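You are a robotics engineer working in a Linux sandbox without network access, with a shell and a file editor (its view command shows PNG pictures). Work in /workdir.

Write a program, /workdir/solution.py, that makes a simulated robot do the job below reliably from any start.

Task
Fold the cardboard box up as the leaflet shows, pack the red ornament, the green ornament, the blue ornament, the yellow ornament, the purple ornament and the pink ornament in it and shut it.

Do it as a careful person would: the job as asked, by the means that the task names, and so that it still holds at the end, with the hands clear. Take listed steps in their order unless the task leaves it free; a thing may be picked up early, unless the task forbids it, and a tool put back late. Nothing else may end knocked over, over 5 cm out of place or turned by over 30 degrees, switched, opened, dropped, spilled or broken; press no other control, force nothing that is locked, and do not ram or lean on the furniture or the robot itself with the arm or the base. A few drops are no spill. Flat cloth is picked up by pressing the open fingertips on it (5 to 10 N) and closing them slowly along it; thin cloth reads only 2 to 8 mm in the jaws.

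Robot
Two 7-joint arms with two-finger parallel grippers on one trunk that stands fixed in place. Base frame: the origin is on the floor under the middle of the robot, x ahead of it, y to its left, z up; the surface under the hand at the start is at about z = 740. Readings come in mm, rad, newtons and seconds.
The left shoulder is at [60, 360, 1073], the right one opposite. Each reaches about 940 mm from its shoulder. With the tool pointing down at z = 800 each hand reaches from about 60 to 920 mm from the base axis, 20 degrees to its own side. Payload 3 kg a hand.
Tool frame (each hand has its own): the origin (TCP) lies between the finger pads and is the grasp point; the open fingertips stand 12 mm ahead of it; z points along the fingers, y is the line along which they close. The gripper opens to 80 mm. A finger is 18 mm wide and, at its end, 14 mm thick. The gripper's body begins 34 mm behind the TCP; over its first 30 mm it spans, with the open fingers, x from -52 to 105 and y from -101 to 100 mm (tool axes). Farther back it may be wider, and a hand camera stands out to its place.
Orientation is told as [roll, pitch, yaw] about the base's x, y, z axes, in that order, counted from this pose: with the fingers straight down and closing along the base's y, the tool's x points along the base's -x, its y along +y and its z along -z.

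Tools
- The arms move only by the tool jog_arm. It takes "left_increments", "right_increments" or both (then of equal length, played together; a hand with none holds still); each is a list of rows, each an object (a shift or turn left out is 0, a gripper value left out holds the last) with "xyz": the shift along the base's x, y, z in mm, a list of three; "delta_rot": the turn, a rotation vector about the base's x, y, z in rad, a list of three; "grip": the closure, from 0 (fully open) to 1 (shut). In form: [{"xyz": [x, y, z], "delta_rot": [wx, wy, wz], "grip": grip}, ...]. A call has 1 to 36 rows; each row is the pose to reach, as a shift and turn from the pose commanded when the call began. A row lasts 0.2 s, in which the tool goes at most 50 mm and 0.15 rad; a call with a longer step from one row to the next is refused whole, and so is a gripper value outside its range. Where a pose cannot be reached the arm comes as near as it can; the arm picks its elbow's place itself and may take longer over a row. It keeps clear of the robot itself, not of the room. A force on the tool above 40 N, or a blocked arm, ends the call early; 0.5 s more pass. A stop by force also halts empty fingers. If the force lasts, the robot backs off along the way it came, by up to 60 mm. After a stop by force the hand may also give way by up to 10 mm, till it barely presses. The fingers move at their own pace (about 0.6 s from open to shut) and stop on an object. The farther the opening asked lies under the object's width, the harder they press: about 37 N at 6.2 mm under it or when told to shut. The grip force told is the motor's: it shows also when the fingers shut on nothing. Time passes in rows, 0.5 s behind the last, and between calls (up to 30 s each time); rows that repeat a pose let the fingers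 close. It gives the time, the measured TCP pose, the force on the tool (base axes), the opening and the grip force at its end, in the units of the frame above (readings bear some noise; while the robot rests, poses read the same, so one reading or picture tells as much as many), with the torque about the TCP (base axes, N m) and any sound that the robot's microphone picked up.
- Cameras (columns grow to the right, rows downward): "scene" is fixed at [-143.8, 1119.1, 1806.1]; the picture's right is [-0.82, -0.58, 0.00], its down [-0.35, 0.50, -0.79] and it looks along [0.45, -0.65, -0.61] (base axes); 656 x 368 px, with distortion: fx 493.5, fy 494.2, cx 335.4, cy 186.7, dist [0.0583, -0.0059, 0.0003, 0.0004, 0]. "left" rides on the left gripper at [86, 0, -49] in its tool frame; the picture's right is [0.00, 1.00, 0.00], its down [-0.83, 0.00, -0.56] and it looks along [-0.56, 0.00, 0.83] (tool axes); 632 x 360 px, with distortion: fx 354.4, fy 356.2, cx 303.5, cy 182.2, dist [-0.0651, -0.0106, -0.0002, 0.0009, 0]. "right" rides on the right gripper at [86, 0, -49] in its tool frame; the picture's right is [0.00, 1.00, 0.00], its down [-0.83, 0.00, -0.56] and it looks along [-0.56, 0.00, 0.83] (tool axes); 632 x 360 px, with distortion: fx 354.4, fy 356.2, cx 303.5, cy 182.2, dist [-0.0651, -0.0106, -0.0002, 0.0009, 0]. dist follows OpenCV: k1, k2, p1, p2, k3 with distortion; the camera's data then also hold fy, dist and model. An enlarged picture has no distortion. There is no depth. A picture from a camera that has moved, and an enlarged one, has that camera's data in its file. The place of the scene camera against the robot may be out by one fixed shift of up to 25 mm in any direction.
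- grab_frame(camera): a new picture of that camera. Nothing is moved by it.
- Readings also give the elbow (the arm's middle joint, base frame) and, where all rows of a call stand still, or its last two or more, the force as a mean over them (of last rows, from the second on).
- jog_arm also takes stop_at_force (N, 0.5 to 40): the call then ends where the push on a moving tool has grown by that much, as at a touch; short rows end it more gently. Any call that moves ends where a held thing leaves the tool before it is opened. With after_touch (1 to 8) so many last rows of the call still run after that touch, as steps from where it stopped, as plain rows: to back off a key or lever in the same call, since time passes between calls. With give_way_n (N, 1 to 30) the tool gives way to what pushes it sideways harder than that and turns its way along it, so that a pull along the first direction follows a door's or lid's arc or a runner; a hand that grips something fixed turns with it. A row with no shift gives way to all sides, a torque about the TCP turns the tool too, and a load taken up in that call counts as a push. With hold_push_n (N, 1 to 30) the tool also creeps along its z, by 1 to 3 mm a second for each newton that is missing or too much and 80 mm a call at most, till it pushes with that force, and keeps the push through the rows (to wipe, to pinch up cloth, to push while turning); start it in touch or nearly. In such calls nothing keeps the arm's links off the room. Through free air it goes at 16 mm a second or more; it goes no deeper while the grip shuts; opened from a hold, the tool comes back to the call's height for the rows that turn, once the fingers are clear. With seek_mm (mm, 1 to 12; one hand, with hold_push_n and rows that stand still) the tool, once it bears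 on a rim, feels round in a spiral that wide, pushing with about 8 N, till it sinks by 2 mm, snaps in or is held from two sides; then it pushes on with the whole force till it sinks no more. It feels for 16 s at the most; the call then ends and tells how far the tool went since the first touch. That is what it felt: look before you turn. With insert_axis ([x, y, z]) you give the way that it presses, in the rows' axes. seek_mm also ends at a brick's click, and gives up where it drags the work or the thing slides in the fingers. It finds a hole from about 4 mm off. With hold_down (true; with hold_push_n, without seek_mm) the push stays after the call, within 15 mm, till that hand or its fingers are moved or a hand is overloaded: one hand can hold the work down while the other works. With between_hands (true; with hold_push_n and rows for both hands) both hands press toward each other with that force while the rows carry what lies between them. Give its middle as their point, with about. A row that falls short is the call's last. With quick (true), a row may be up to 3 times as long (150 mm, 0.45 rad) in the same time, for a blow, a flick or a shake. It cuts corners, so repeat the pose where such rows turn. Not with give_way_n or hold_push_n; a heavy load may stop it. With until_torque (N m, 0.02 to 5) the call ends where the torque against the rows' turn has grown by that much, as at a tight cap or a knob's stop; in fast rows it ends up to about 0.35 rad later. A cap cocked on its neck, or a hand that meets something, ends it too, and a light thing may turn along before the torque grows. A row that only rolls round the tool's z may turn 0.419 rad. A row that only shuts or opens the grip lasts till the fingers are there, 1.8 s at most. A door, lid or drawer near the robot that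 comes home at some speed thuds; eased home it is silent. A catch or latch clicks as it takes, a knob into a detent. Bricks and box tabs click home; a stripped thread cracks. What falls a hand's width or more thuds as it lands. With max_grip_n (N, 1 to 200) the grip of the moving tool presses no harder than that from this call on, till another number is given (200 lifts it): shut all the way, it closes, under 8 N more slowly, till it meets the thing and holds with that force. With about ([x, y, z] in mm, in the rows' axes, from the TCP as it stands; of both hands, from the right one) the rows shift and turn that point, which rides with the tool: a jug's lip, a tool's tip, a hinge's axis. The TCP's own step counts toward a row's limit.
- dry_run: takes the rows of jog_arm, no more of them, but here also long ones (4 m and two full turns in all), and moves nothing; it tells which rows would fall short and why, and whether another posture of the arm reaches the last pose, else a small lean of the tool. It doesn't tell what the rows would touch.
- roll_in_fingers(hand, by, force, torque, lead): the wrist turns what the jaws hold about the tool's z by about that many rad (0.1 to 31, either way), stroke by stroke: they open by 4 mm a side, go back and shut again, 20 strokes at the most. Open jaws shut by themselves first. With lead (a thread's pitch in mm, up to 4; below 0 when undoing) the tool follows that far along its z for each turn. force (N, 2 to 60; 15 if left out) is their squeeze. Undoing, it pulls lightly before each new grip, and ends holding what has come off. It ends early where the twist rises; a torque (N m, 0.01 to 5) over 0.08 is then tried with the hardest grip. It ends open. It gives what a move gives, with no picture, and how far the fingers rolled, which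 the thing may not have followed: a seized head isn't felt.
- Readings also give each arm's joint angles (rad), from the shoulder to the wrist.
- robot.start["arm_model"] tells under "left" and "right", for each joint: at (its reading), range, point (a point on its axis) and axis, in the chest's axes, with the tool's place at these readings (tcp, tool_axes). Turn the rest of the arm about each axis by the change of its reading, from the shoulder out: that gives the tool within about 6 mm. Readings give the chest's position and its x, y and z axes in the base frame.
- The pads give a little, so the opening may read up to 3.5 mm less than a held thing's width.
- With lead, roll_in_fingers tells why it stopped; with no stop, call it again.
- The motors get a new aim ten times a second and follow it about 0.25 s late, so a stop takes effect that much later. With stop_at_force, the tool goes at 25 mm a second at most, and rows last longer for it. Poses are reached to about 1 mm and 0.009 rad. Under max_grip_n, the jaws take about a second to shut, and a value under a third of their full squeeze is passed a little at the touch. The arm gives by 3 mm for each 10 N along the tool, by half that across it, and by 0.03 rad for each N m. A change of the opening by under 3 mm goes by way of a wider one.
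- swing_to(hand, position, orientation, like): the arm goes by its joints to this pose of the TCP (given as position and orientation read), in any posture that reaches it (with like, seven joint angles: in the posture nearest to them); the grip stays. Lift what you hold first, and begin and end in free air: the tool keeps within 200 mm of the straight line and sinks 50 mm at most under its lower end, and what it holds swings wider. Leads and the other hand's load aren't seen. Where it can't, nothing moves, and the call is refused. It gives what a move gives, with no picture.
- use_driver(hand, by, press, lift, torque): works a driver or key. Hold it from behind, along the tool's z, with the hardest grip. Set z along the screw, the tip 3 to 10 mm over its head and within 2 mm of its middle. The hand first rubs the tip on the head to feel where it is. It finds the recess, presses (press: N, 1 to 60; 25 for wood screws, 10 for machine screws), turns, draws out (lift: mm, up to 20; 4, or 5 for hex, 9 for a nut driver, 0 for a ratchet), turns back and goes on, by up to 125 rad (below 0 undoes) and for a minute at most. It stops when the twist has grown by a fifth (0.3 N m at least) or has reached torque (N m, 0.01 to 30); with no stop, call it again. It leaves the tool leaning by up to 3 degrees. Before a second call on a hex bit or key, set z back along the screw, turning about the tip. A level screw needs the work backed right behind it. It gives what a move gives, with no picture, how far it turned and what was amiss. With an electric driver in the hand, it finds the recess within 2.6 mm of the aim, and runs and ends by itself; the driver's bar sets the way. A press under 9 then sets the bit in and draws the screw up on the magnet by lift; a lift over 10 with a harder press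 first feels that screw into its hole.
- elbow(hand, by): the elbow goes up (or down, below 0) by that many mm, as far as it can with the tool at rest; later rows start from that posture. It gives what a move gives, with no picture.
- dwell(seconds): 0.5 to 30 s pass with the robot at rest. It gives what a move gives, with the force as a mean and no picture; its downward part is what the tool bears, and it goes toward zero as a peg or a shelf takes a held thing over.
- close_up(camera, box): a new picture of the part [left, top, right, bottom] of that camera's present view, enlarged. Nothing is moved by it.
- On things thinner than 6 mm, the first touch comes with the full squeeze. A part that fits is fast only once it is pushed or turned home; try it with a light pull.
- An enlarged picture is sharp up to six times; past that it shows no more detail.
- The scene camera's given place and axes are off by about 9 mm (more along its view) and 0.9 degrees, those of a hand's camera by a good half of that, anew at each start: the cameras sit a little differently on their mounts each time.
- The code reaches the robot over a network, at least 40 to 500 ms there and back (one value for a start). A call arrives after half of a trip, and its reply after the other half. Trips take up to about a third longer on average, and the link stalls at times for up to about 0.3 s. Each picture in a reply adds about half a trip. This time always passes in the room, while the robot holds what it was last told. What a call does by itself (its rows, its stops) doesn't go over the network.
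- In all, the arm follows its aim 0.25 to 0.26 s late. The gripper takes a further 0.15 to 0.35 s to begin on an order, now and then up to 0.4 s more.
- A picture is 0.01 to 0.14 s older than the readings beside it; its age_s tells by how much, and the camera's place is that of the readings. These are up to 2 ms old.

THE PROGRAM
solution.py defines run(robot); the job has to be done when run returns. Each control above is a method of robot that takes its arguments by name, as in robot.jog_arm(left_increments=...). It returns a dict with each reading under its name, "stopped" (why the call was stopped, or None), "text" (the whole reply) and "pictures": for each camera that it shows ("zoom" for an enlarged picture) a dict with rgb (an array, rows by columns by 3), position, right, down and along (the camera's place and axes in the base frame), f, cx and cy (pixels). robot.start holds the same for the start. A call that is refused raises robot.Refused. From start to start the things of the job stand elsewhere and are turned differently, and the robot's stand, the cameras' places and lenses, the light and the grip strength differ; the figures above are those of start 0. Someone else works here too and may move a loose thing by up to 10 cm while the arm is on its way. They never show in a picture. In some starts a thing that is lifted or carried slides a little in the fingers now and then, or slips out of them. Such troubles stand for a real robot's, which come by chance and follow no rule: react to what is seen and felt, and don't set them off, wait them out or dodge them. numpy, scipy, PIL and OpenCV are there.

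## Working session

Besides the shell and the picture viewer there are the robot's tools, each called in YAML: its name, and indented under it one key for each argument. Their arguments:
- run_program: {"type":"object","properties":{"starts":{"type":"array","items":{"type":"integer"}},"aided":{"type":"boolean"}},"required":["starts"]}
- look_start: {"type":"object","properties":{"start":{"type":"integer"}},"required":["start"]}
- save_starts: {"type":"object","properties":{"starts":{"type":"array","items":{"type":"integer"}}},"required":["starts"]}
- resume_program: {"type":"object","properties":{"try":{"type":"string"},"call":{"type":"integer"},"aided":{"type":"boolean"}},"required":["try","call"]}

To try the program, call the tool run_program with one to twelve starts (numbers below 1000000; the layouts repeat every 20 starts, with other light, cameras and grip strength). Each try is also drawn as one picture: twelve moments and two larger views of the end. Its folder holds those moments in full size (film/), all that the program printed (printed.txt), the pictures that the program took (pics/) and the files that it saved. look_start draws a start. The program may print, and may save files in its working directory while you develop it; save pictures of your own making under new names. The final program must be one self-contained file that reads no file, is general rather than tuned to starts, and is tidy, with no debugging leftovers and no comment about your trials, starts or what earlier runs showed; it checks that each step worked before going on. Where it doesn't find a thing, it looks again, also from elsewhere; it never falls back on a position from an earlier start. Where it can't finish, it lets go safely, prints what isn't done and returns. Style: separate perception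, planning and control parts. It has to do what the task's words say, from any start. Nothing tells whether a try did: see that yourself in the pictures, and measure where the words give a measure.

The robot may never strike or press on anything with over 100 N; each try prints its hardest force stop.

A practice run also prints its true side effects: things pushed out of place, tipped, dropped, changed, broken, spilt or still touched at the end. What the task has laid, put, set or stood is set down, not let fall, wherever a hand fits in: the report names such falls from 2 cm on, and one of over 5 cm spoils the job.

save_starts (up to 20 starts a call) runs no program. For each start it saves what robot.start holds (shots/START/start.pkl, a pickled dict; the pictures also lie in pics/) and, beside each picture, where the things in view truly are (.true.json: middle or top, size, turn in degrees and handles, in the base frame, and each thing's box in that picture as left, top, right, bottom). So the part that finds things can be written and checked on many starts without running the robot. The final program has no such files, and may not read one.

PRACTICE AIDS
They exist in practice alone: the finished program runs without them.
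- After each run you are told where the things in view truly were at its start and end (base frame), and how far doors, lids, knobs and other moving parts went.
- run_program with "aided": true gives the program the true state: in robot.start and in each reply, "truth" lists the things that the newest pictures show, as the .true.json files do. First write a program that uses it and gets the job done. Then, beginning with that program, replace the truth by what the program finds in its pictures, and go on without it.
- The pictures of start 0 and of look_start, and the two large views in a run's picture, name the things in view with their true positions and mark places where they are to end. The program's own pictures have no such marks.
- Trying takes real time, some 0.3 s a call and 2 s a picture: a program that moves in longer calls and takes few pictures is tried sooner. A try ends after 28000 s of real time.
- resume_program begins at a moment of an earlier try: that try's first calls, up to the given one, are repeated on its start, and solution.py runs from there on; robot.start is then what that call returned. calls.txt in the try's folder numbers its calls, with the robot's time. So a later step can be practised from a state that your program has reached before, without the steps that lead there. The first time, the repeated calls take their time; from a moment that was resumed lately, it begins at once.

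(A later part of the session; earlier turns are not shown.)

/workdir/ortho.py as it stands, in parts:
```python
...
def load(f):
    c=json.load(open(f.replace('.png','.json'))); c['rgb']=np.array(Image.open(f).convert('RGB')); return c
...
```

```bash
cd /workdir && cat dev/s2.py
```

```text
def pinch_front(b,B,h,v=58):
    s=SG[h]; R=yawR(B,OUT[h])
    b.play({h:[(B.P(-66,s*v,110),R,.5),(B.P(-66,s*v,50),)]}); b.go(h,B.P(-66,s*v,27),step=12,hold=1); b.go(h,g=1,hold=1)
def unpinch_front(b,B,h,v=58):
    s=SG[h]; b.go(h,g=.5,hold=1); b.go(h,B.P(-66,s*v,100))
def back_up(b,B):
    def Q(th): return rot('y',-th)
    def pt(th,p): return B.P(*(V(-70,0,0)+Q(th)@(V(*p)-V(-70,0,0))))
    def holder(th): return (pt(th,(-66,58,27)),B.R@Q(th)@rot('z',-90)@R0,1)
    def lifter(th,a,lid,t=25,dv=0,dw=0):
        p=V(69,1.4)+39*V(cos(a),sin(a))+90*V(cos(a+lid),sin(a+lid))+1.4*V(sin(a+lid),-cos(a+lid))
        R=B.R@rot('x',t)@rot('z',90)@R0
        return (pt(th,(p[0],-113+dv,p[1]))+V(0,0,dw)-R@V(-9,14,-12),R,1)
    b.play({'left':[holder(0),holder(16)],'right':[lifter(16,0,0,dv=-35,dw=30),lifter(16,0,0,dv=-35,dw=-14)]},hold=1); rep2(b,B,'tipped')
    b.play({'right':[lifter(16,0,0,dw=-14),lifter(16,0,0)]},step=12,hold=1); rep2(b,B,'under')
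    b.play({'left':[holder(th) for th in np.linspace(14,0,6)],'right':[lifter(th,a,min(a*.6,9)) for th,a in zip(np.linspace(14,0,6),np.linspace(5,35,6))]},hold=1); rep2(b,B,'35')
    b.play({'right':[lifter(0,a,9,t=np.interp(a,[35,60],[25,35])) for a in np.linspace(42,70,5)]},hold=1); rep2(b,B,'70')
    b.play({'right':[lifter(0,a,9,t=35) for a in (77,84,90)]+[lifter(0,91,14,t=35)]},hold=20); rep2(b,B,'hold')
    b.play({'right':[lifter(0,a,l,t=35) for a,l in ((80,8),(70,5),(60,2),(50,0),(42,0))]+[lifter(0,42,0,t=25,dv=-40)]},hold=1); rep2(b,B,'rel')
def lidpt(bw,l,s,n=0):
    a=bw+l; return V(69,1.4)+39*V(cos(bw),sin(bw))+s*V(cos(a),sin(a))+n*V(-sin(a),cos(a))
def wing(b,B,h,top=100,tau=35):
    sg=SG[h]
    def at(bw,l,th,g,r=22,n0=0,pitch=None):
        a=bw+l if pitch is None else pitch; d=V(cos(a),0,sin(a)); n=V(-sin(a),0,cos(a)); e=V(0,sg,0)*cos(th)+n*sin(th)
        p=lidpt(bw,l,98,n0); z=-d*cos(tau)-e*sin(tau); x=e*cos(tau)-d*sin(tau)
        return (B.P(*(V(p[0],sg*82,p[1])+r*e)),B.R@np.stack([x,np.cross(z,x),z],1),g)
    b.play({h:[at(45,4,0,0,75,15,65),at(45,4,0,0,22,15,65),at(65,5,0,0,22,30)]},hold=1); rep2(b,B,'astride')
    b.play({h:[at(65,5,0,.4,22,20),at(65,5,0,.75,22,6),at(65,5,0,1)]},hold=3); rep2(b,B,'grip'); print(b.last[h+'_opening'])
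    b.play({h:[at(65,5,t,1) for t in np.linspace(7,top,14)]},hold=3); rep2(b,B,'top')
    b.play({h:[at(bw,5,t,1) for bw,t in zip(np.linspace(62,46,6),np.linspace(top-8,top*.52,6))]+[at(46,5,top*.52,.75)]*3+[at(46,5,top*.52,.75,70)]}); rep2(b,B,'free')
def flap(b,B,h,top=105,v=45):
    def at(bw,f,g,r=19,off=0,dv=0):
        a=bw+5; d=V(cos(a+f),sin(a+f)); p=lidpt(bw,5,128)+r*d+off*V(-d[1],d[0])
        return (B.P(p[0],SG[h]*(v+dv),p[1]),B.R@rot('y',90-a-f)@rot('z',OUT[h])@R0,g)
    b.play({h:[at(45,15,0,75,15,30),at(45,15,0,19,15),at(55,7,0,19,25),at(62,0,0,19,30)]},hold=1); rep2(b,B,'astride')
    b.play({h:[at(62,0,.4,19,20),at(62,0,.75,19,6),at(62,0,1)]},hold=3); rep2(b,B,'grip'); print(b.last[h+'_opening'])
    b.play({h:[at(np.interp(f,[0,40,top],[62,60,40]),f,1) for f in np.linspace(7,top,15)]},hold=3); rep2(b,B,'top')
    b.play({h:[at(44,f,1) for f in np.linspace(top-8,top*.52,6)]+[at(44,top*.52,.75)]*3+[at(44,top*.52,.75,70)]}); rep2(b,B,'free')
SLOTS=[(26,0,0),(-25,0,0),(25,49,45),(25,-49,-45),(-25,49,45),(-25,-49,-45)]
def pack(b,B):
    orn=sorted([t for k,t in b.truth.items() if k.endswith('ornament')],key=lambda t:(-t['centre'][1],t['centre'][0]))
    h='right'
    for t,(u,v,yaw) in zip(orn,SLOTS):
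        c=V(*t['centre']); R=rot('z',yaw)@R0; top=V(c[0],c[1],850); p=V(c[0],c[1],746+3+12)
        b.play({h:[(top,R,.25),(p+V(0,0,25),),(p+V(0,0,6),),(p,)]},hold=1); b.go(h,g=1,hold=1,max_grip_n=15); o=b.last['right_opening']
        Rb=B.R@R; b.play({h:[(top,),(B.P(u,v,95),Rb),(B.P(u,v,50),),(B.P(u,v,38),)]},hold=3); F0=b.force(h)
        r=b.go(h,B.P(u,v,15),step=5,stop_at_force=3); z=B.loc(b.pose(h)[0])[2]
        b.go(h,b.cmd[h][0],g=1-47/80,hold=1); b.play({h:[(B.P(u,v,45),),(B.P(u,v,100),)]})
        print(t['name'],o,F0,z)
def Apose(B,bw,l,phi,lean,vi=35,back=0,up=0,f=60,r=9):
    a=bw+l; R=B.R@rot('y',-phi)@rot('x',-lean)@rot('z',-180)@R0; C=lidpt(bw,l,128)
    d=min(a+f,180+phi); p=C+r*V(cos(d),sin(d))+1.4*V(sin(d),-cos(d))
    return tp(B,R,(-9,40,12),p[0]+back,vi,p[1]+up,0)
def Bpose(B,bw,l,phi,v,s=97,n=19,lean=20):
    p=lidpt(bw,l,s,n); R=B.R@rot('y',-phi)@rot('x',lean)@rot('z',90)@R0
    return tp(B,R,(-9,0,12),p[0],-v,p[1],1)
def stop_front(B,du=0,w=25): return tp(B,B.R@rot('y',-20)@R0,(-9,0,12),-70.4-du,0,w,0)
PUSH=((19,0,5),(24,0,11),(29,0,17),(34,0,22),(38,0,25))
def Ac(B,l,vo,up=0):
    lean=np.interp(l,[38,74],[25,21]); return Apose(B,90,l,np.interp(l,[38,74],[0,12]),lean,vo-80*cos(lean),up=up,r=np.interp(l,[38,74],[9,2]))
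def Bc(B,l,v): return Bpose(B,90,l,np.interp(l,[38,74],[-20,12]),v)
def carry(b,B,bw0=41):
    b.play({'right':[stop_front(B,15,w) for w in (110,55,30)]+[stop_front(B,1)],'left':[Apose(B,bw0,0,0,0,back=15,up=u) for u in (70,30,10,0)]},hold=1)
    b.play({'left':[Apose(B,bw,l,0,0) for bw,l in zip(np.linspace(bw0,82,7),np.linspace(0,6,7))]+[Apose(B,88,8,0,0),Apose(B,90,13,0,0)]},hold=1); rep2(b,B,'103')
    b.play({'left':[Apose(B,90,*k) for k in PUSH]},hold=1); rep2(b,B,'128')
    b.play({'right':[stop_front(B,15),stop_front(B,40,60),(B.P(-110,-110,110),yawR(B,45),1),(B.P(-50,-150,120),yawR(B,90),1),Bc(B,38,112)]},hold=1); rep2(b,B,'beside')
    b.play({'left':[Ac(B,38,v) for v in (104,98,92,87,83,80)],'right':[Bc(B,38,v) for v in (104,98,92,87,83,80)]},hold=2); rep2(b,B,'squeeze'); need(A(b,'left lid wing')>80,'lw')
    for L in ((42,46,50),(55,60),(65,70,74)):
        b.play({'left':[Ac(B,l,80) for l in L],'right':[Bc(B,l,80) for l in L]},hold=1); rep2(b,B,90+L[-1])
    b.play({'left':[Ac(B,74,v) for v in (84,90)],'right':[Bc(B,74,v) for v in (84,90)]},hold=1); rep2(b,B,'open')
    b.play({'left':[Ac(B,74,90,u) for u in (5,10,20,50)],'right':[Bc(B,74,v) for v in (95,100,110,120)]},step=10,hold=1); rep2(b,B,'free')
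def stop_back(B,du=0,w=35): return tp(B,B.R@rot('y',12)@rot('z',-180)@R0,(-9,0,12),70.4+du,0,w,0)
def pusher(B,l,f,r=16,du=0,up=0):
    d=90+l+f; p=lidpt(90,l,128)+r*V(cos(d),sin(d))+1.4*V(sin(d),-cos(d))
    return tp(B,B.R@rot('y',-12)@R0,(-9,0,12),p[0]+du,0,p[1]+up,0)
def presser(B,l,up=0):
    p=lidpt(90,l,116,-1.4); return tp(B,B.R@rot('y',-12)@R0,(9,0,12),p[0],0,p[1]+up,0)
def tuck(b,B,l0=73):
    b.play({'left':[(B.P(100,60,150),stop_back(B)[1],0),stop_back(B,6,90),stop_back(B,6),stop_back(B)],'right':[(B.P(-120,-60,150),pusher(B,l0,54)[1],0),pusher(B,l0,54,du=-30,up=40),pusher(B,l0,54,du=-30),pusher(B,l0,54,du=-20)]},hold=1)
    b.play({'right':[pusher(B,l0,54,du=d) for d in (-15,-10,-5,0)]+[pusher(B,l0,f) for f in (65,75,85)]},hold=1); rep2(b,B,'85')
    b.play({'right':[pusher(B,l0,95,du=4),pusher(B,l0,105,du=6.5)]},hold=2); rep2(b,B,'105')
    b.play({'right':[pusher(B,l,103,du=6.5) for l in (75,77,79.5)]},hold=1); rep2(b,B,'down')
    b.play({'right':[pusher(B,79.5,103,du=-2),pusher(B,79.5,103,du=-12),pusher(B,79.5,103,du=-14,up=30)]},hold=1); rep2(b,B,'off')
    b.play({'left':[stop_back(B,10),stop_back(B,15,90),(B.P(100,200,180),yawR(B,-120),0)]})
    b.play({'right':[presser(B,79,15)]+[presser(B,l) for l in (79,82,85,88,90,91)]},hold=10); rep2(b,B,'shut')
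    b.play({'right':[presser(B,90,10),presser(B,90,60)]},hold=1); rep2(b,B,'clear')
```

```bash
cd /workdir && for f in e14 e15 e11 e16 e17 e18 e20 e21; do echo "--- $f"; cat dev/$f.py; done; echo; cat dev/geo.py; cat dev/kin.py; cat ortho.py
```

```text
--- e14
def main(robot):
    b=Bot(robot); b.pic('scene'); B=Box(b); resume(b); B.o=V(513,139,740); B.R=rot('z',0.7)
    def both(pts,**kw):
        return b.play({h:[tp(B,B.R@rot('x',SG[h]*t)@rot('z',OUT[h])@R0,(-9,0,12),0,SG[h]*v,w,.4) for v,w,t in pts] for h in HANDS},**kw)
    def at(a):
        if a<90: return (86.5+38.5*cos(a)+1.4*sin(a),max(1,1.4+38.5*sin(a)-11),0)
        return (86.5+28*cos(a)+1.4*sin(a),1.4+28*sin(a)-1.4*cos(a),0)
    both([at(a) for a in np.linspace(30,150,16)],hold=1); rep2(b,B,150)
    for a in (157,164,170): both([at(a)],hold=1); rep2(b,B,a)
    both([at(170)],hold=16); rep2(b,B,'held')
    both([at(a) for a in np.linspace(150,65,7)]+[(106,70,0)]); rep2(b,B,'back')
--- e15
def main(robot):
    b=Bot(robot); b.pic('scene'); B=Box(b); resume(b)
    b.play({'left':[(B.P(0,115,100),None,0),(B.P(88,58,90),None,0)],'right':[(B.P(0,-125,100),None,1),(B.P(-90,-135,100),None,1)]}); b.pic('left'); b.pic('right')
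    hold(b,B,'left',88,58,yawR(B,-90),0,N=22); ear(b,B,'right',-1,top=160); need(A(b,'right front ear')>82,'rfe'); erect(b,B,'right')
    unhold(b,'left'); b.play({'left':[(B.P(0,125,90),None,1),(B.P(-90,135,90),None,1)],'right':[(B.P(0,-110,90),None,0),(B.P(88,-58,90),None,0)]})
    reB(b,B); hold(b,B,'right',88,-58,yawR(B,90),0,N=25); ear(b,B,'left',-1,top=160); need(A(b,'left front ear')>82,'lfe'); erect(b,B,'left')
    b.go('left',B.P(-190,40,110)); reB(b,B); b.pic('scene'); b.pic('left'); rep2(b,B)
    front_up(b,B)
    reB(b,B); roll(b,B)
--- e11
def main(robot):
    b=Bot(robot); b.pic('scene'); b.pic('right'); B=Box(b); resume(b); b.grip['left']=1
    ear(b,B,'right',1,top=160); b.go('right',B.P(150,-170,130)); b.pic('scene'); b.pic('right'); need(A(b,'right back ear')>85,'rbe')
    back_up(b,B); b.pic('scene'); need(A(b,'back wall')>40,ang(b))
    flap(b,B)
    b.go('right',B.P(100,-200,220),yawR(B,90)); ims=[]; peek(b,B,ims); sheet(ims,'s.png'); print(ang(b))
--- e16
def main(robot):
    b=Bot(robot); b.pic('scene'); b.pic('right'); B=Box(b); resume(b); b.grip['left']=1
    wing(b,B,'right'); b.go('right',B.P(40,-130,200),yawR(B,90),.5); b.pic('right'); print(ang(b)); need(A(b,'right lid wing')>35,'rw')
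    unpinch_front(b,B,'left'); b.play({'left':[(B.P(0,130,170),None,0)],'right':[(B.P(-66,-70,130),None,.5)]}); b.pic('left'); reB(b,B); pinch_front(b,B,'right')
    wing(b,B,'left'); b.pic('scene'); b.pic('left'); print(ang(b))
    flap(b,B,'left')
    b.go('left',B.P(40,200,220),yawR(B,-90)); ims=[]; peek(b,B,ims); sheet(ims,'s.png'); print(ang(b))
--- e17
def main(robot):
    b=Bot(robot); b.pic('scene'); B=Box(b); resume(b); b.grip['right']=1
    unpinch_front(b,B,'right')
    b.play({'left':[(B.P(0,250,260),None,1)],'right':[(V(560,-90,1000),R0,0)]}); b.pic('right'); b.pic('scene'); reB(b,B)
    print([k for k in b.truth if k.endswith('ornament')])
    pack(b,B); b.go('right',B.P(20,0,230),B.R@R0); sheet([b.pic('right')['rgb']],'s.png')
    for k,t in b.truth.items():
        if k.endswith('ornament'): print(B.loc(V(*t['centre'])),end='')
    rep2(b,B)
--- e18
def main(robot):
    b=Bot(robot); b.pic('scene'); b.pic('right'); B=Box(b); resume(b); ims=[]
    b.go('right',B.P(-90,0,180),yawR(B,0),0)
    carry(b,B); peek(b,B,ims)
    b.play({h:[(B.P(-40,SG[h]*190,200),yawR(B,OUT[h]),1)] for h in HANDS}); rep2(b,B); b.note(robot.dwell(seconds=6)); peek(b,B,ims); sheet(ims,'s.png'); rep2(b,B)
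--- e20
def main(robot):
    b=Bot(robot); b.pic('left'); b.pic('right'); B=Box(b); resume(b); ims=[]; B.o=B.P(4,0,0)
    tuck(b,B)
    b.play({h:[(B.P(-40,SG[h]*190,200),yawR(B,OUT[h]),1)] for h in HANDS}); rep2(b,B); b.note(robot.dwell(seconds=10)); peek(b,B,ims,60); ims.append(b.pic('right')['rgb']); sheet(ims,'s.png'); rep2(b,B)
--- e21
def main(robot):
    b=Bot(robot); b.pic('scene'); b.pic('right'); B=Box(b); resume(b); R=yawR(B,90); print(b.truth['cardboard box']['centre'])
    b.play({'right':[(B.P(-110,0,150),R,1),(B.P(-110,0,70),)]})
    for k,d in enumerate((4,10,16,22,28,34)):
        w=41.8-d+12; u=-84+k*.0
        b.play({'right':[(B.P(-104,0,w),),(B.P(-95,0,w),)]+[(B.P(x,0,w),) for x in np.linspace(-92,-82,6)]},hold=2)
        p=B.loc(b.pose('right')[0]); t=b.truth['cardboard box']
        print(d,p,B.loc(V(*t['centre'])),t['yaw'],'thick %.1f'%(B.loc(V(*t['centre']))[0]-70.4-p[0]),b.last['right_opening'])
    b.play({'right':[(B.P(-110,0,30),),(B.P(-110,0,150),)]})
    import time
    for like in ([0.1,0,0,2.26,0,.9,.1],):
        t=b.last['clock']; r=b.note(robot.swing_to(hand='right',position=[520,-20,950],orientation=[0,0,1.57],like=like)); print(r['text'][:900], r['clock']-t)
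        t=b.last['clock']; r=b.note(robot.swing_to(hand='left',position=[520,250,950],orientation=[0,0,-1.57],like=[0,0,0,2.3,0,.8,-1.5])); print(r['left_joint angles'], r['clock']-t)
        t=b.last['clock']; r=b.note(robot.elbow(hand='left',by=-40)); print(r['text'][:200],r['left_joint angles'], r['clock']-t)

"""offline clearance checker (dev only)"""
import sys, os
exec(open('/workdir/dev/lib.py').read())
def hand_boxes(o):
    bx={}
    for n,s in (('f+',1),('f-',-1)):
        for k,(z0,z1,t) in enumerate(((-6,12,14),(-10,-6,16.5),(-14,-10,19),(-18,-14,21.3),(-22,-18,23.7),(-34,-22,26.5))):
            y=sorted((s*o/2,s*(o/2+t))); bx[n+str(k)]=((-9,y[0],z0),(9,y[1],z1))
    bx['body0']=((-20,-101,-45),(20,101,-34)); bx['body1']=((-31,-101,-110),(31,101,-45))
    bx['block']=((-52,-20,-88),(0,20,-45)); bx['cam']=((0,-25,-85),(105,25,-34)); bx['wrist']=((-50,-50,-260),(50,50,-110))
    return {k:(V(*a),V(*b)) for k,(a,b) in bx.items()}
def sdf(P,lo,hi):
    q=np.abs(P-(lo+hi)/2)-(hi-lo)/2
def surf(lo,hi,st=7):
    g=[np.linspace(a,b,max(2,int((b-a)/st)+2)) for a,b in zip(lo,hi)]
    P=np.stack(np.meshgrid(*g,indexing='ij'),-1).reshape(-1,3)
    return P[np.abs(sdf(P,lo,hi))<1e-6]
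def hand_pts(w):
    p,R,g=w; return {k:p+surf(*b)@R.T for k,b in hand_boxes(80*(1-g)).items()}
def clear(w,parts,skip=()):
    """min distance of hand pose w=(p,R,g) to dict of point sets -> sorted list"""
    p,R,g=w; out={}
    for n,P in parts.items():
        Q=(P-p)@R
        for k,b in hand_boxes(80*(1-g)).items():
            kk=k[:2] if k[0]=='f' else k.rstrip('01')
            if (kk,n) in skip: continue
            out[kk,n]=min(out.get((kk,n),1e9),sdf(Q,*b).min())
    return sorted((round(float(d),1),)+k for k,d in out.items())
def hh(w1,w2):
    c=clear(w1,hand_pts(w2)); return c[0]
def plate(o,a,b,la,lb,keep=None,st=2.):
    A,Bb=np.meshgrid(np.linspace(*la,int(abs(la[1]-la[0])/st)+2),np.linspace(*lb,int(abs(lb[1]-lb[0])/st)+2))
    A,Bb=A.ravel(),Bb.ravel()
    if keep is not None: m=keep(A,Bb); A,Bb=A[m],Bb[m]
    P=V(*o)+A[:,None]*a+Bb[:,None]*b; n=np.cross(a,b)*1.4
    return np.concatenate([P+n,P-n])
def box_parts(bw=90,l=0,wl=51,wr=51,f=54):
    U,Y,W=np.eye(3); d=lambda a:V(cos(a),0,sin(a)); a=bw+l; H=V(69,0,1.4)+39*d(bw); n=d(a+90)
    ps={'front':np.concatenate([plate((u,0,0),Y,W,(-87,87),(0,41.8)) for u in (-69,-63)]),
        'sideL':plate((0,86.5,0),U,W,(-66,66),(0,39.9)),'sideR':plate((0,-86.5,0),U,W,(-66,66),(0,39.9)),
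        'ears':np.concatenate([plate((66,s*86.5,0),-s*Y,W,(0,47),(4,37.9)) for s in (1,-1)]),
        'back':plate((69,0,1.4),d(bw),Y,(0,39),(-86.5,86.5)),'lid':plate(H,d(a),Y,(0,128),(-82,82)),
        'flap':plate(H+128*d(a),d(a+f),Y,(0,31),(-78,78))}
    for k,s,t in (('wingL',1,wl),('wingR',-1,wr)):
        ps[k]=plate(H+s*82*Y,d(a),s*Y*cos(t)+n*sin(t),(6,120),(0,31),lambda S,D:(D<np.interp(S,[6,9,16,26,39],[0,9,17,24,31.1]))&(S<120-D*.35))
    return ps
class B0:
    o=V(0,0,0); R=np.eye(3)
    def P(s,u,v,w): return V(u,v,w)
    def loc(s,p): return p
B=B0()
"""offline arm kinematics (dev only)"""
import numpy as np, pickle, math
from scipy.spatial.transform import Rotation as Rot
AM=pickle.load(open('/workdir/shots/0/start.pkl','rb'))['arm_model']
def rodr(a,t):
    K=np.array([[0,-a[2],a[1]],[a[2],0,-a[0]],[-a[1],a[0],0]]); return np.eye(3)+math.sin(t)*K+(1-math.cos(t))*K@K
class Arm:
    def __init__(s,h):
        m=AM[h]; s.q0=np.array(m['at']); s.ax=[np.array(a)/np.linalg.norm(a) for a in m['axis']]; s.pt=np.array(m['point'])+[0,0,1073]
        s.tcp=np.array(m['tcp'])+[0,0,1073]; s.R=np.array(m['tool_axes']).T; s.lo,s.hi=np.array(m['range']).T
    def fk(s,q):
        R=np.eye(3); t=np.zeros(3); A=[]; P=[]
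        for a,p,d in zip(s.ax,s.pt,q-s.q0):
            A.append(R@a); P.append(R@p+t); Q=rodr(a,d); t=t+R@(p-Q@p); R=R@Q
        p=R@s.tcp+t; A=np.array(A); P=np.array(P)
        return p,R@s.R,np.vstack([np.cross(A,p-P).T/1000,A.T]),P
    def step(s,q,p,R,k=0.,qn=None,w=None,it=12):
        q=q.copy(); w=np.ones(7) if w is None else w
        for i in range(it):
            p1,R1,J,P=s.fk(q); e=np.r_[(p-p1)/1000,Rot.from_matrix(R@R1.T).as_rotvec()]
            if i and np.abs(e).max()<1e-4: break
            free=w.copy()
            for _ in range(3):
                Jw=J*free; Ji=Jw.T@np.linalg.inv(Jw@J.T+1e-5*np.eye(6)); dq=Ji@e
                if k and i==0: dq+=(np.eye(7)-Ji@J)@(k*(qn-q)*(free>0))
                bad=((q+dq<s.lo)|(q+dq>s.hi))&(free>0)
                if not bad.any(): break
                free[bad]=0
            q=np.clip(q+dq*min(1,.3/max(1e-9,np.abs(dq).max())),s.lo,s.hi)
        return q,np.abs(e).max()
ARM={h:Arm(h) for h in ('left','right')}
import numpy as np, json, cv2, glob
from PIL import Image
def load(f):
    c=json.load(open(f.replace('.png','.json'))); c['rgb']=np.array(Image.open(f).convert('RGB')); return c
def proj(c,P):
    d=P-np.array(c['position']); z=d@np.array(c['along']); x=d@np.array(c['right'])/z; y=d@np.array(c['down'])/z
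    if 'dist' in c:
        k1,k2,p1,p2,k3=c['dist']; r2=x*x+y*y; g=1+k1*r2+k2*r2*r2
        x,y=x*g+2*p1*x*y+p2*(r2+2*x*x), y*g+p1*(r2+2*y*y)+2*p2*x*y
    return np.stack([x*c['f']+c['cx'],y*c.get('fy',c['f'])+c['cy']],-1)
```

View /workdir/start0/pics/000_scene.png

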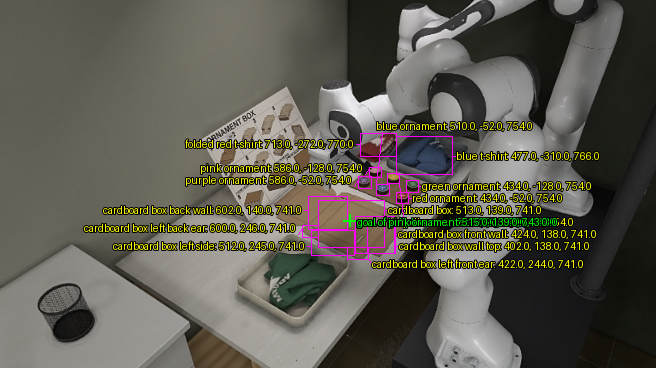

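```bash
cd /workdir && ls runs | tr '\n' ' '; ls runs/059_start0 runs/059_start0/pics runs/003_start2/pics shots/0 shots/0/pics; cat shots/0/pics/*scene.true.json | head -c 3000
```

```text
002_start2 003_start2 004_start0 005_start0 006_start0 007_start0 008_start0 009_start0 010_start0 011_start0 012_start0 013_start0 014_start0 015_start0 016_start0 017_start0 018_start0 019_start0 020_start0 021_start0 022_start0 023_start0 024_start0 025_start0 026_start0 027_start0 028_start0 029_start0 030_start0 031_start0 032_start0 033_start0 034_start0 035_start0 036_start0 037_start0 038_start0 039_start0 040_start0 041_start0 042_start0 043_start0 044_start0 045_start0 046_start0 047_start0 048_start0 049_start0 050_start0 051_start0 052_start0 053_start0 054_start0 055_start0 056_start0 057_start0 058_start0 059_start0 060_start0 runs/003_start2/pics:
000_left.json
000_left.png
000_right.json
000_right.png
000_scene.json
000_scene.png
002_left.json
002_left.png
003_zoom.json
003_zoom.png
004_zoom.json
004_zoom.png
005_zoom.json
005_zoom.png
006_zoom.json
006_zoom.png
007_zoom.json
007_zoom.png
008_zoom.json
008_zoom.png
009_zoom.json
009_zoom.png
010_zoom.json
010_zoom.png
012_zoom.json
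012_zoom.png
014_left.json
014_left.png
015_zoom.json
015_zoom.png
016_zoom.json
016_zoom.png
017_zoom.json
017_zoom.png
018_zoom.json
018_zoom.png
019_zoom.json
019_zoom.png
021_zoom.json
021_zoom.png
022_zoom.json
022_zoom.png
023_zoom.json
023_zoom.png
025_left.json
025_left.png
026_zoom.json
026_zoom.png
027_zoom.json
027_zoom.png
028_zoom.json
028_zoom.png
029_zoom.json
029_zoom.png
030_zoom.json
030_zoom.png
032_zoom.json
032_zoom.png
033_zoom.json
033_zoom.png
034_zoom.json
034_zoom.png

runs/059_start0:
calls.txt
film
film.png
log.pkl
pics
printed.txt
s.png
solution.py

runs/059_start0/pics:
254_left.json
254_left.png
255_right.json
255_right.png
267_scene.json
267_scene.png
268_zoom.json
268_zoom.png
269_right.json
269_right.png

shots/0:
pics
start.pkl

shots/0/pics:
000_left.json
000_left.png
000_left.true.json
000_right.json
000_right.png
000_right.true.json
000_scene.json
000_scene.png
000_scene.true.json
{"time_s": 0.0, "things": [{"name": "cardboard box", "centre": [513.0, 139.0, 741.0], "size": [173.0, 138.0, 3.0], "yaw": -89.0, "tilt": 0, "foot_top_z": [740.0, 743.0], "box": [318, 200, 384, 247]}, {"name": "red ornament", "centre": [434.0, -52.0, 754.0], "size": [42.0, 42.0, 16.0], "yaw": -90.0, "tilt": 0, "foot_top_z": [746.0, 762.0], "box": [396, 192, 408, 203]}, {"name": "cardboard box inside", "top": [515.0, 139.0, 743.0], "size": [146.0, 101.0], "yaw": -89.0}, {"name": "green ornament", "centre": [434.0, -128.0, 754.0], "size": [42.0, 42.0, 16.0], "yaw": -73.0, "tilt": 0, "foot_top_z": [746.0, 762.0], "box": [406, 180, 418, 192]}, {"name": "blue ornament", "centre": [510.0, -52.0, 754.0], "size": [42.0, 42.0, 16.0], "yaw": -56.0, "tilt": 0, "foot_top_z": [746.0, 762.0], "box": [376, 184, 389, 195]}, {"name": "yellow ornament", "centre": [510.0, -128.0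, 754.0], "size": [42.0, 42.0, 16.0], "yaw": -39.0, "tilt": 0, "foot_top_z": [746.0, 762.0], "box": [387, 173, 399, 183]}, {"name": "purple ornament", "centre": [586.0, -52.0, 754.0], "size": [42.0, 42.0, 16.0], "yaw": -22.0, "tilt": 0, "foot_top_z": [746.0, 762.0], "box": [358, 176, 371, 188]}, {"name": "pink ornament", "centre": [586.0, -128.0, 754.0], "size": [42.0, 42.0, 16.0], "yaw": -5.0, "tilt": 0, "foot_top_z": [746.0, 762.0], "box": [369, 167, 381, 177]}, {"name": "cardboard box left side", "centre": [512.0, 245.0, 741.0], "moves": "turns", "axis": [1.0, 0.01, 0.0], "pivot": [512.0, 226.0, 741.0], "now": 0.0, "shut_open": [90.0, 0.0], "box": [311, 230, 354, 255]}, {"name": "cardboard box left front ear", "centre": [422.0, 244.0, 741.0], "handles": [[404.0, 236.0, 741.0]], "moves": "turns", "axis": [-0.01, 1.0, 0.0], "pivot": [447.0, 245.0, 741.0], "now": 0.0, "shut_open": [90.0, 0.0], "box": [347, 247, 368, 259]}, {"name": "cardboard box left back ear", "centre": [600.0, 246.0, 741.0], "handles": [[617.0, 238.0, 741.0]], "moves": "turns", "axis": [0.01, -1.0, 0.0], "pivot": [578.0, 246.0, 741.0], "now": 0.0, "shut_open": [90.0, 0.0], "box": [302, 225, 318, 237]}, {"name": "blue t-shirt", "centre": [477.0, -310.0, 766.0], "corners": [[492.0, -415.0, 758.0], [565.0, -350.0, 754.0], [467.0, -205.0, 758.0], [371.0, -287.0, 756.0]], "top_z": 804.0, "box": [396, 136, 452, 174]}, {"name": "cardboard box front wall", "centre": [424.0, 138.0, 741.0], "moves": "turns", "axis": [-0.01, 1.0, 0.0], "pivot": [444.0, 138.0, 741.0], "now": -0.0, "shut_open": [90.0, 0.0], "box": [355, 216, 394, 253]}, {"name": "cardboard box back wall", "centre": [602.0, 140.0, 741.0], "moves": "turns", "axis": [0.01, -1.0, 0.0], "pivot": [582.0, 140.0, 741.0], "now": -0.0, "shut_open": [90.0, 0.0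], "box": [308, 196, 347, 229]}, {"name": "cardboard box wall top", "centre": [402.0, 138.0, 741.0], "moves": "turns", "axis": [-0.01, 1.0, 0.0], "pivot": [405.0, 138.0, 741.0], "now": -0.0, "shut_open": [90.0, 0.0], "box": [367, 221, 395, 253]}, {"name": "folded red t-shirt", "centre": [713.0, -272.0, 770.0], "size": [180.0
```

```bash
cd /workdir && python3 -c "
from PIL import Image
import glob
fs=['runs/003_start2/pics/002_left.png','runs/003_start2/pics/014_left.png','runs/003_start2/pics/025_left.png','runs/059_start0/pics/269_right.png']+sorted(glob.glob('runs/047_start0/pics/*left.png'))[-1:]+sorted(glob.glob('runs/047_start0/pics/*right.png'))[-1:]
print(fs)
o=Image.new('RGB',(632*2,360*3))
for k,f in enumerate(fs): o.paste(Image.open(f),(k%2*632,k//2*360))
o.save('m.png')
"; cat runs/003_start2/pics/002_left.json; cat runs/003_start2/pics/003_zoom.json; cat runs/003_start2/solution.py | tail -30
```

```text
['runs/003_start2/pics/002_left.png', 'runs/003_start2/pics/014_left.png', 'runs/003_start2/pics/025_left.png', 'runs/059_start0/pics/269_right.png', 'runs/047_start0/pics/174_left.png', 'runs/047_start0/pics/160_right.png']
{"position": [404.4, 100.8, 1104.8], "right": [0.0026, 1.0, 0.0006], "down": [0.6603, -0.0022, 0.751], "along": [0.751, -0.0016, -0.6603], "f": 354.4, "cx": 303.5, "cy": 182.2, "fy": 356.2, "dist": [-0.0651, -0.0106, -0.0002, 0.0009, 0], "model": "radial", "age_s": 0.046}{"position": [404.5, 100.8, 1104.9], "right": [0.0027, 1.0, 0.0004], "down": [0.6608, -0.0021, 0.7505], "along": [0.7505, -0.0018, -0.6608], "f": 1351.9, "cx": 721.6, "cy": 478.5, "age_s": 0.023}import numpy as np, json
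from PIL import Image
from scipy.spatial.transform import Rotation as Rot
def run(robot):
    s=robot.start
    def go(hand,p,rv=(0,0,0)):
        cur=np.array(last[0][hand+'_position']); d=np.array(p)-cur
        n=int(max(np.linalg.norm(d)/45,np.linalg.norm(rv)/0.14))+1
        rows=[{'xyz':list(d*(i+1)/n),'delta_rot':list(np.array(rv)*(i+1)/n)} for i in range(n)]
        r=robot.jog_arm(**{hand+'_increments':rows}); last[0]=r
    last=[s]
    T={}
    def note(r):
        for t in r.get('truth') or []: T[t['name']]=t
    go('left',[500,100,1080],(0,-0.25,0))
    r=robot.grab_frame(camera='left'); note(r)
    for y in (60,140,220):
      for x in (120,240,360):
        robot.close_up(camera='left',box=[x,y,x+160,y+90])
    go('left',[480,150,1100],(0,0.25+0.597,0))
    r=robot.grab_frame(camera='left'); note(r)
    for y in (0,90,180,270):
      for x in (150,300):
        note(robot.close_up(camera='left',box=[x,y,x+160,y+90]))
    go('left',[400,130,1100])
    r=robot.grab_frame(camera='left'); note(r)
    for y in (0,90,180,270):
      for x in (150,300):
        note(robot.close_up(camera='left',box=[x,y,x+160,y+90]))
    json.dump(T,open('truth.json','w'))
```

View /workdir/m.png

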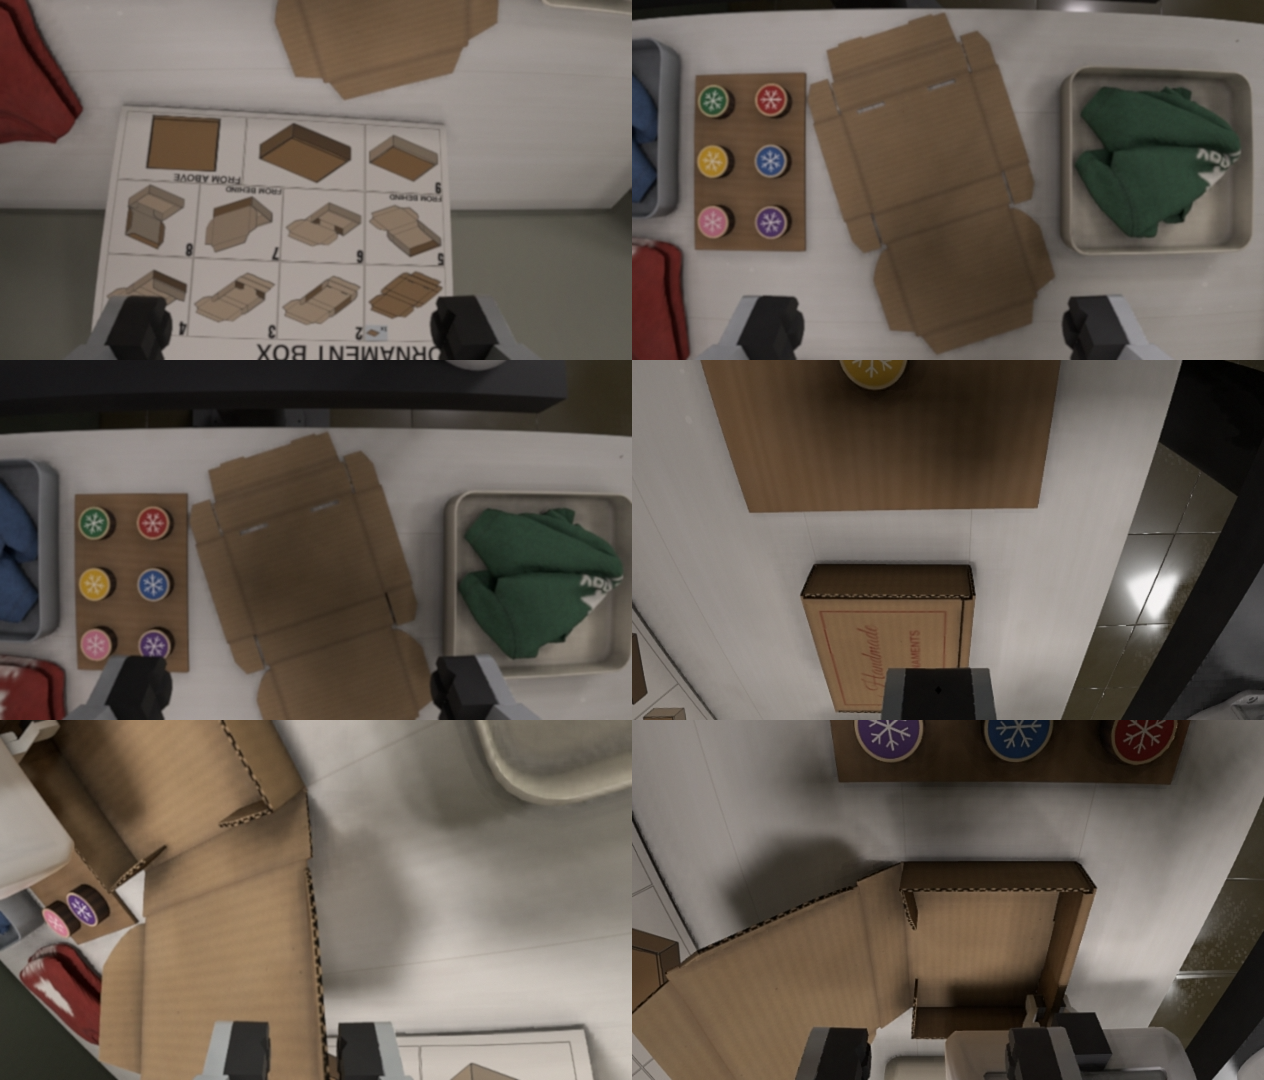

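```bash
cd /workdir && python3 -c "
from PIL import Image
import glob
o=Image.new('RGB',(440*3,280*4))
for k in range(10):
    im=Image.open(f'shots/{k}/pics/000_scene.png').crop((130,60,530,330)).resize((440,280))
    o.paste(im,(k%3*440,k//3*280))
o.save('m.png')
o=Image.new('RGB',(421*4,240*5))
for k in range(10):
  for j,h in enumerate(('left','right')):
    im=Image.open(f'shots/{k}/pics/000_{h}.png').resize((421,240))
    o.paste(im,((k%2*2+j)*421,k//2*240))
o.save('m2.png')
import pickle
for k in range(10):
    s=pickle.load(open(f'shots/{k}/start.pkl','rb'))
    print(k,s['left_position'],s['left_orientation'],s['right_position'],s['chest position'],[ (c,round(p['f']),round(p['cx']),round(p['cy'])) for c,p in s['pictures'].items()])
print(s.keys(), s['pictures']['left'].keys())
"
```

```text
0 [508.0, 223.1, 978.4] [0.0, 0.0, 0.0] [571.8, -305.1, 1010.8] [-0.1, -0.2, 1073.0] [('scene', 494, 335, 187), ('right', 354, 304, 182), ('left', 354, 304, 182)]
1 [633.3, 271.5, 1065.6] [0.0, 0.0, 0.0] [621.7, -258.7, 977.6] [-0.1, -0.1, 1073.0] [('scene', 467, 335, 187), ('right', 354, 304, 182), ('left', 354, 304, 182)]
2 [544.1, 150.6, 1038.8] [0.0, 0.0, 0.0] [597.7, -344.6, 979.1] [-0.1, 0.1, 1073.0] [('scene', 494, 335, 187), ('right', 354, 304, 182), ('left', 354, 304, 182)]
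3 [563.9, 221.1, 1075.6] [0.0, 0.0, 0.0] [545.7, -206.2, 1025.0] [-0.1, -0.1, 1073.1] [('scene', 472, 335, 187), ('right', 354, 304, 182), ('left', 354, 304, 182)]
4 [539.8, 232.7, 1046.2] [0.0, 0.0, -0.002] [471.1, -233.5, 1061.5] [-0.2, -0.0, 1073.1] [('scene', 494, 335, 187), ('right', 354, 304, 182), ('left', 354, 304, 182)]
5 [569.2, 295.9, 1064.8] [0.0, 0.0, -0.002] [615.5, -256.2, 1026.8] [-0.1, 0.0, 1072.8] [('scene', 494, 335, 187), ('right', 354, 304, 182), ('left', 354, 304, 182)]
6 [559.1, 151.2, 1065.1] [0.0, 0.0, 0.0] [561.8, -258.5, 1073.8] [0.2, 0.1, 1073.0] [('scene', 385, 335, 187), ('right', 354, 304, 182), ('left', 354, 304, 182)]
7 [554.2, 293.7, 1003.4] [0.0, 0.0, 0.0] [580.1, -315.0, 1007.6] [0.0, -0.1, 1073.0] [('scene', 479, 335, 187), ('right', 354, 304, 182), ('left', 354, 304, 182)]
8 [554.3, 233.3, 990.4] [0.0, 0.0, 0.0] [499.7, -232.4, 1081.3] [0.0, -0.1, 1072.9] [('scene', 350, 335, 187), ('right', 354, 304, 182), ('left', 354, 304, 182)]
9 [539.8, 180.2, 1016.2] [0.0, 0.0, 0.0] [528.3, -218.1, 1006.1] [0.2, 0.0, 1072.8] [('scene', 446, 335, 187), ('right', 354, 304, 182), ('left', 354, 304, 182)]
dict_keys(['stopped', 'text', 'clock', 'left_position', 'left_orientation', 'left_wrist_force', 'left_wrist_torque', 'left_opening', 'left_grasp_force', 'left_joint angles', 'left_elbow', 'right_position', 'right_orientation', 'right_wrist_force', 'right_wrist_torque', 'right_opening', 'right_grasp_force', 'right_joint angles', 'right_elbow', 'chest position', 'chest axes', 'pictures', 'arm_model']) dict_keys(['position', 'right', 'down', 'along', 'f', 'cx', 'cy', 'fy', 'dist', 'model', 'age_s', 'rgb'])
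```

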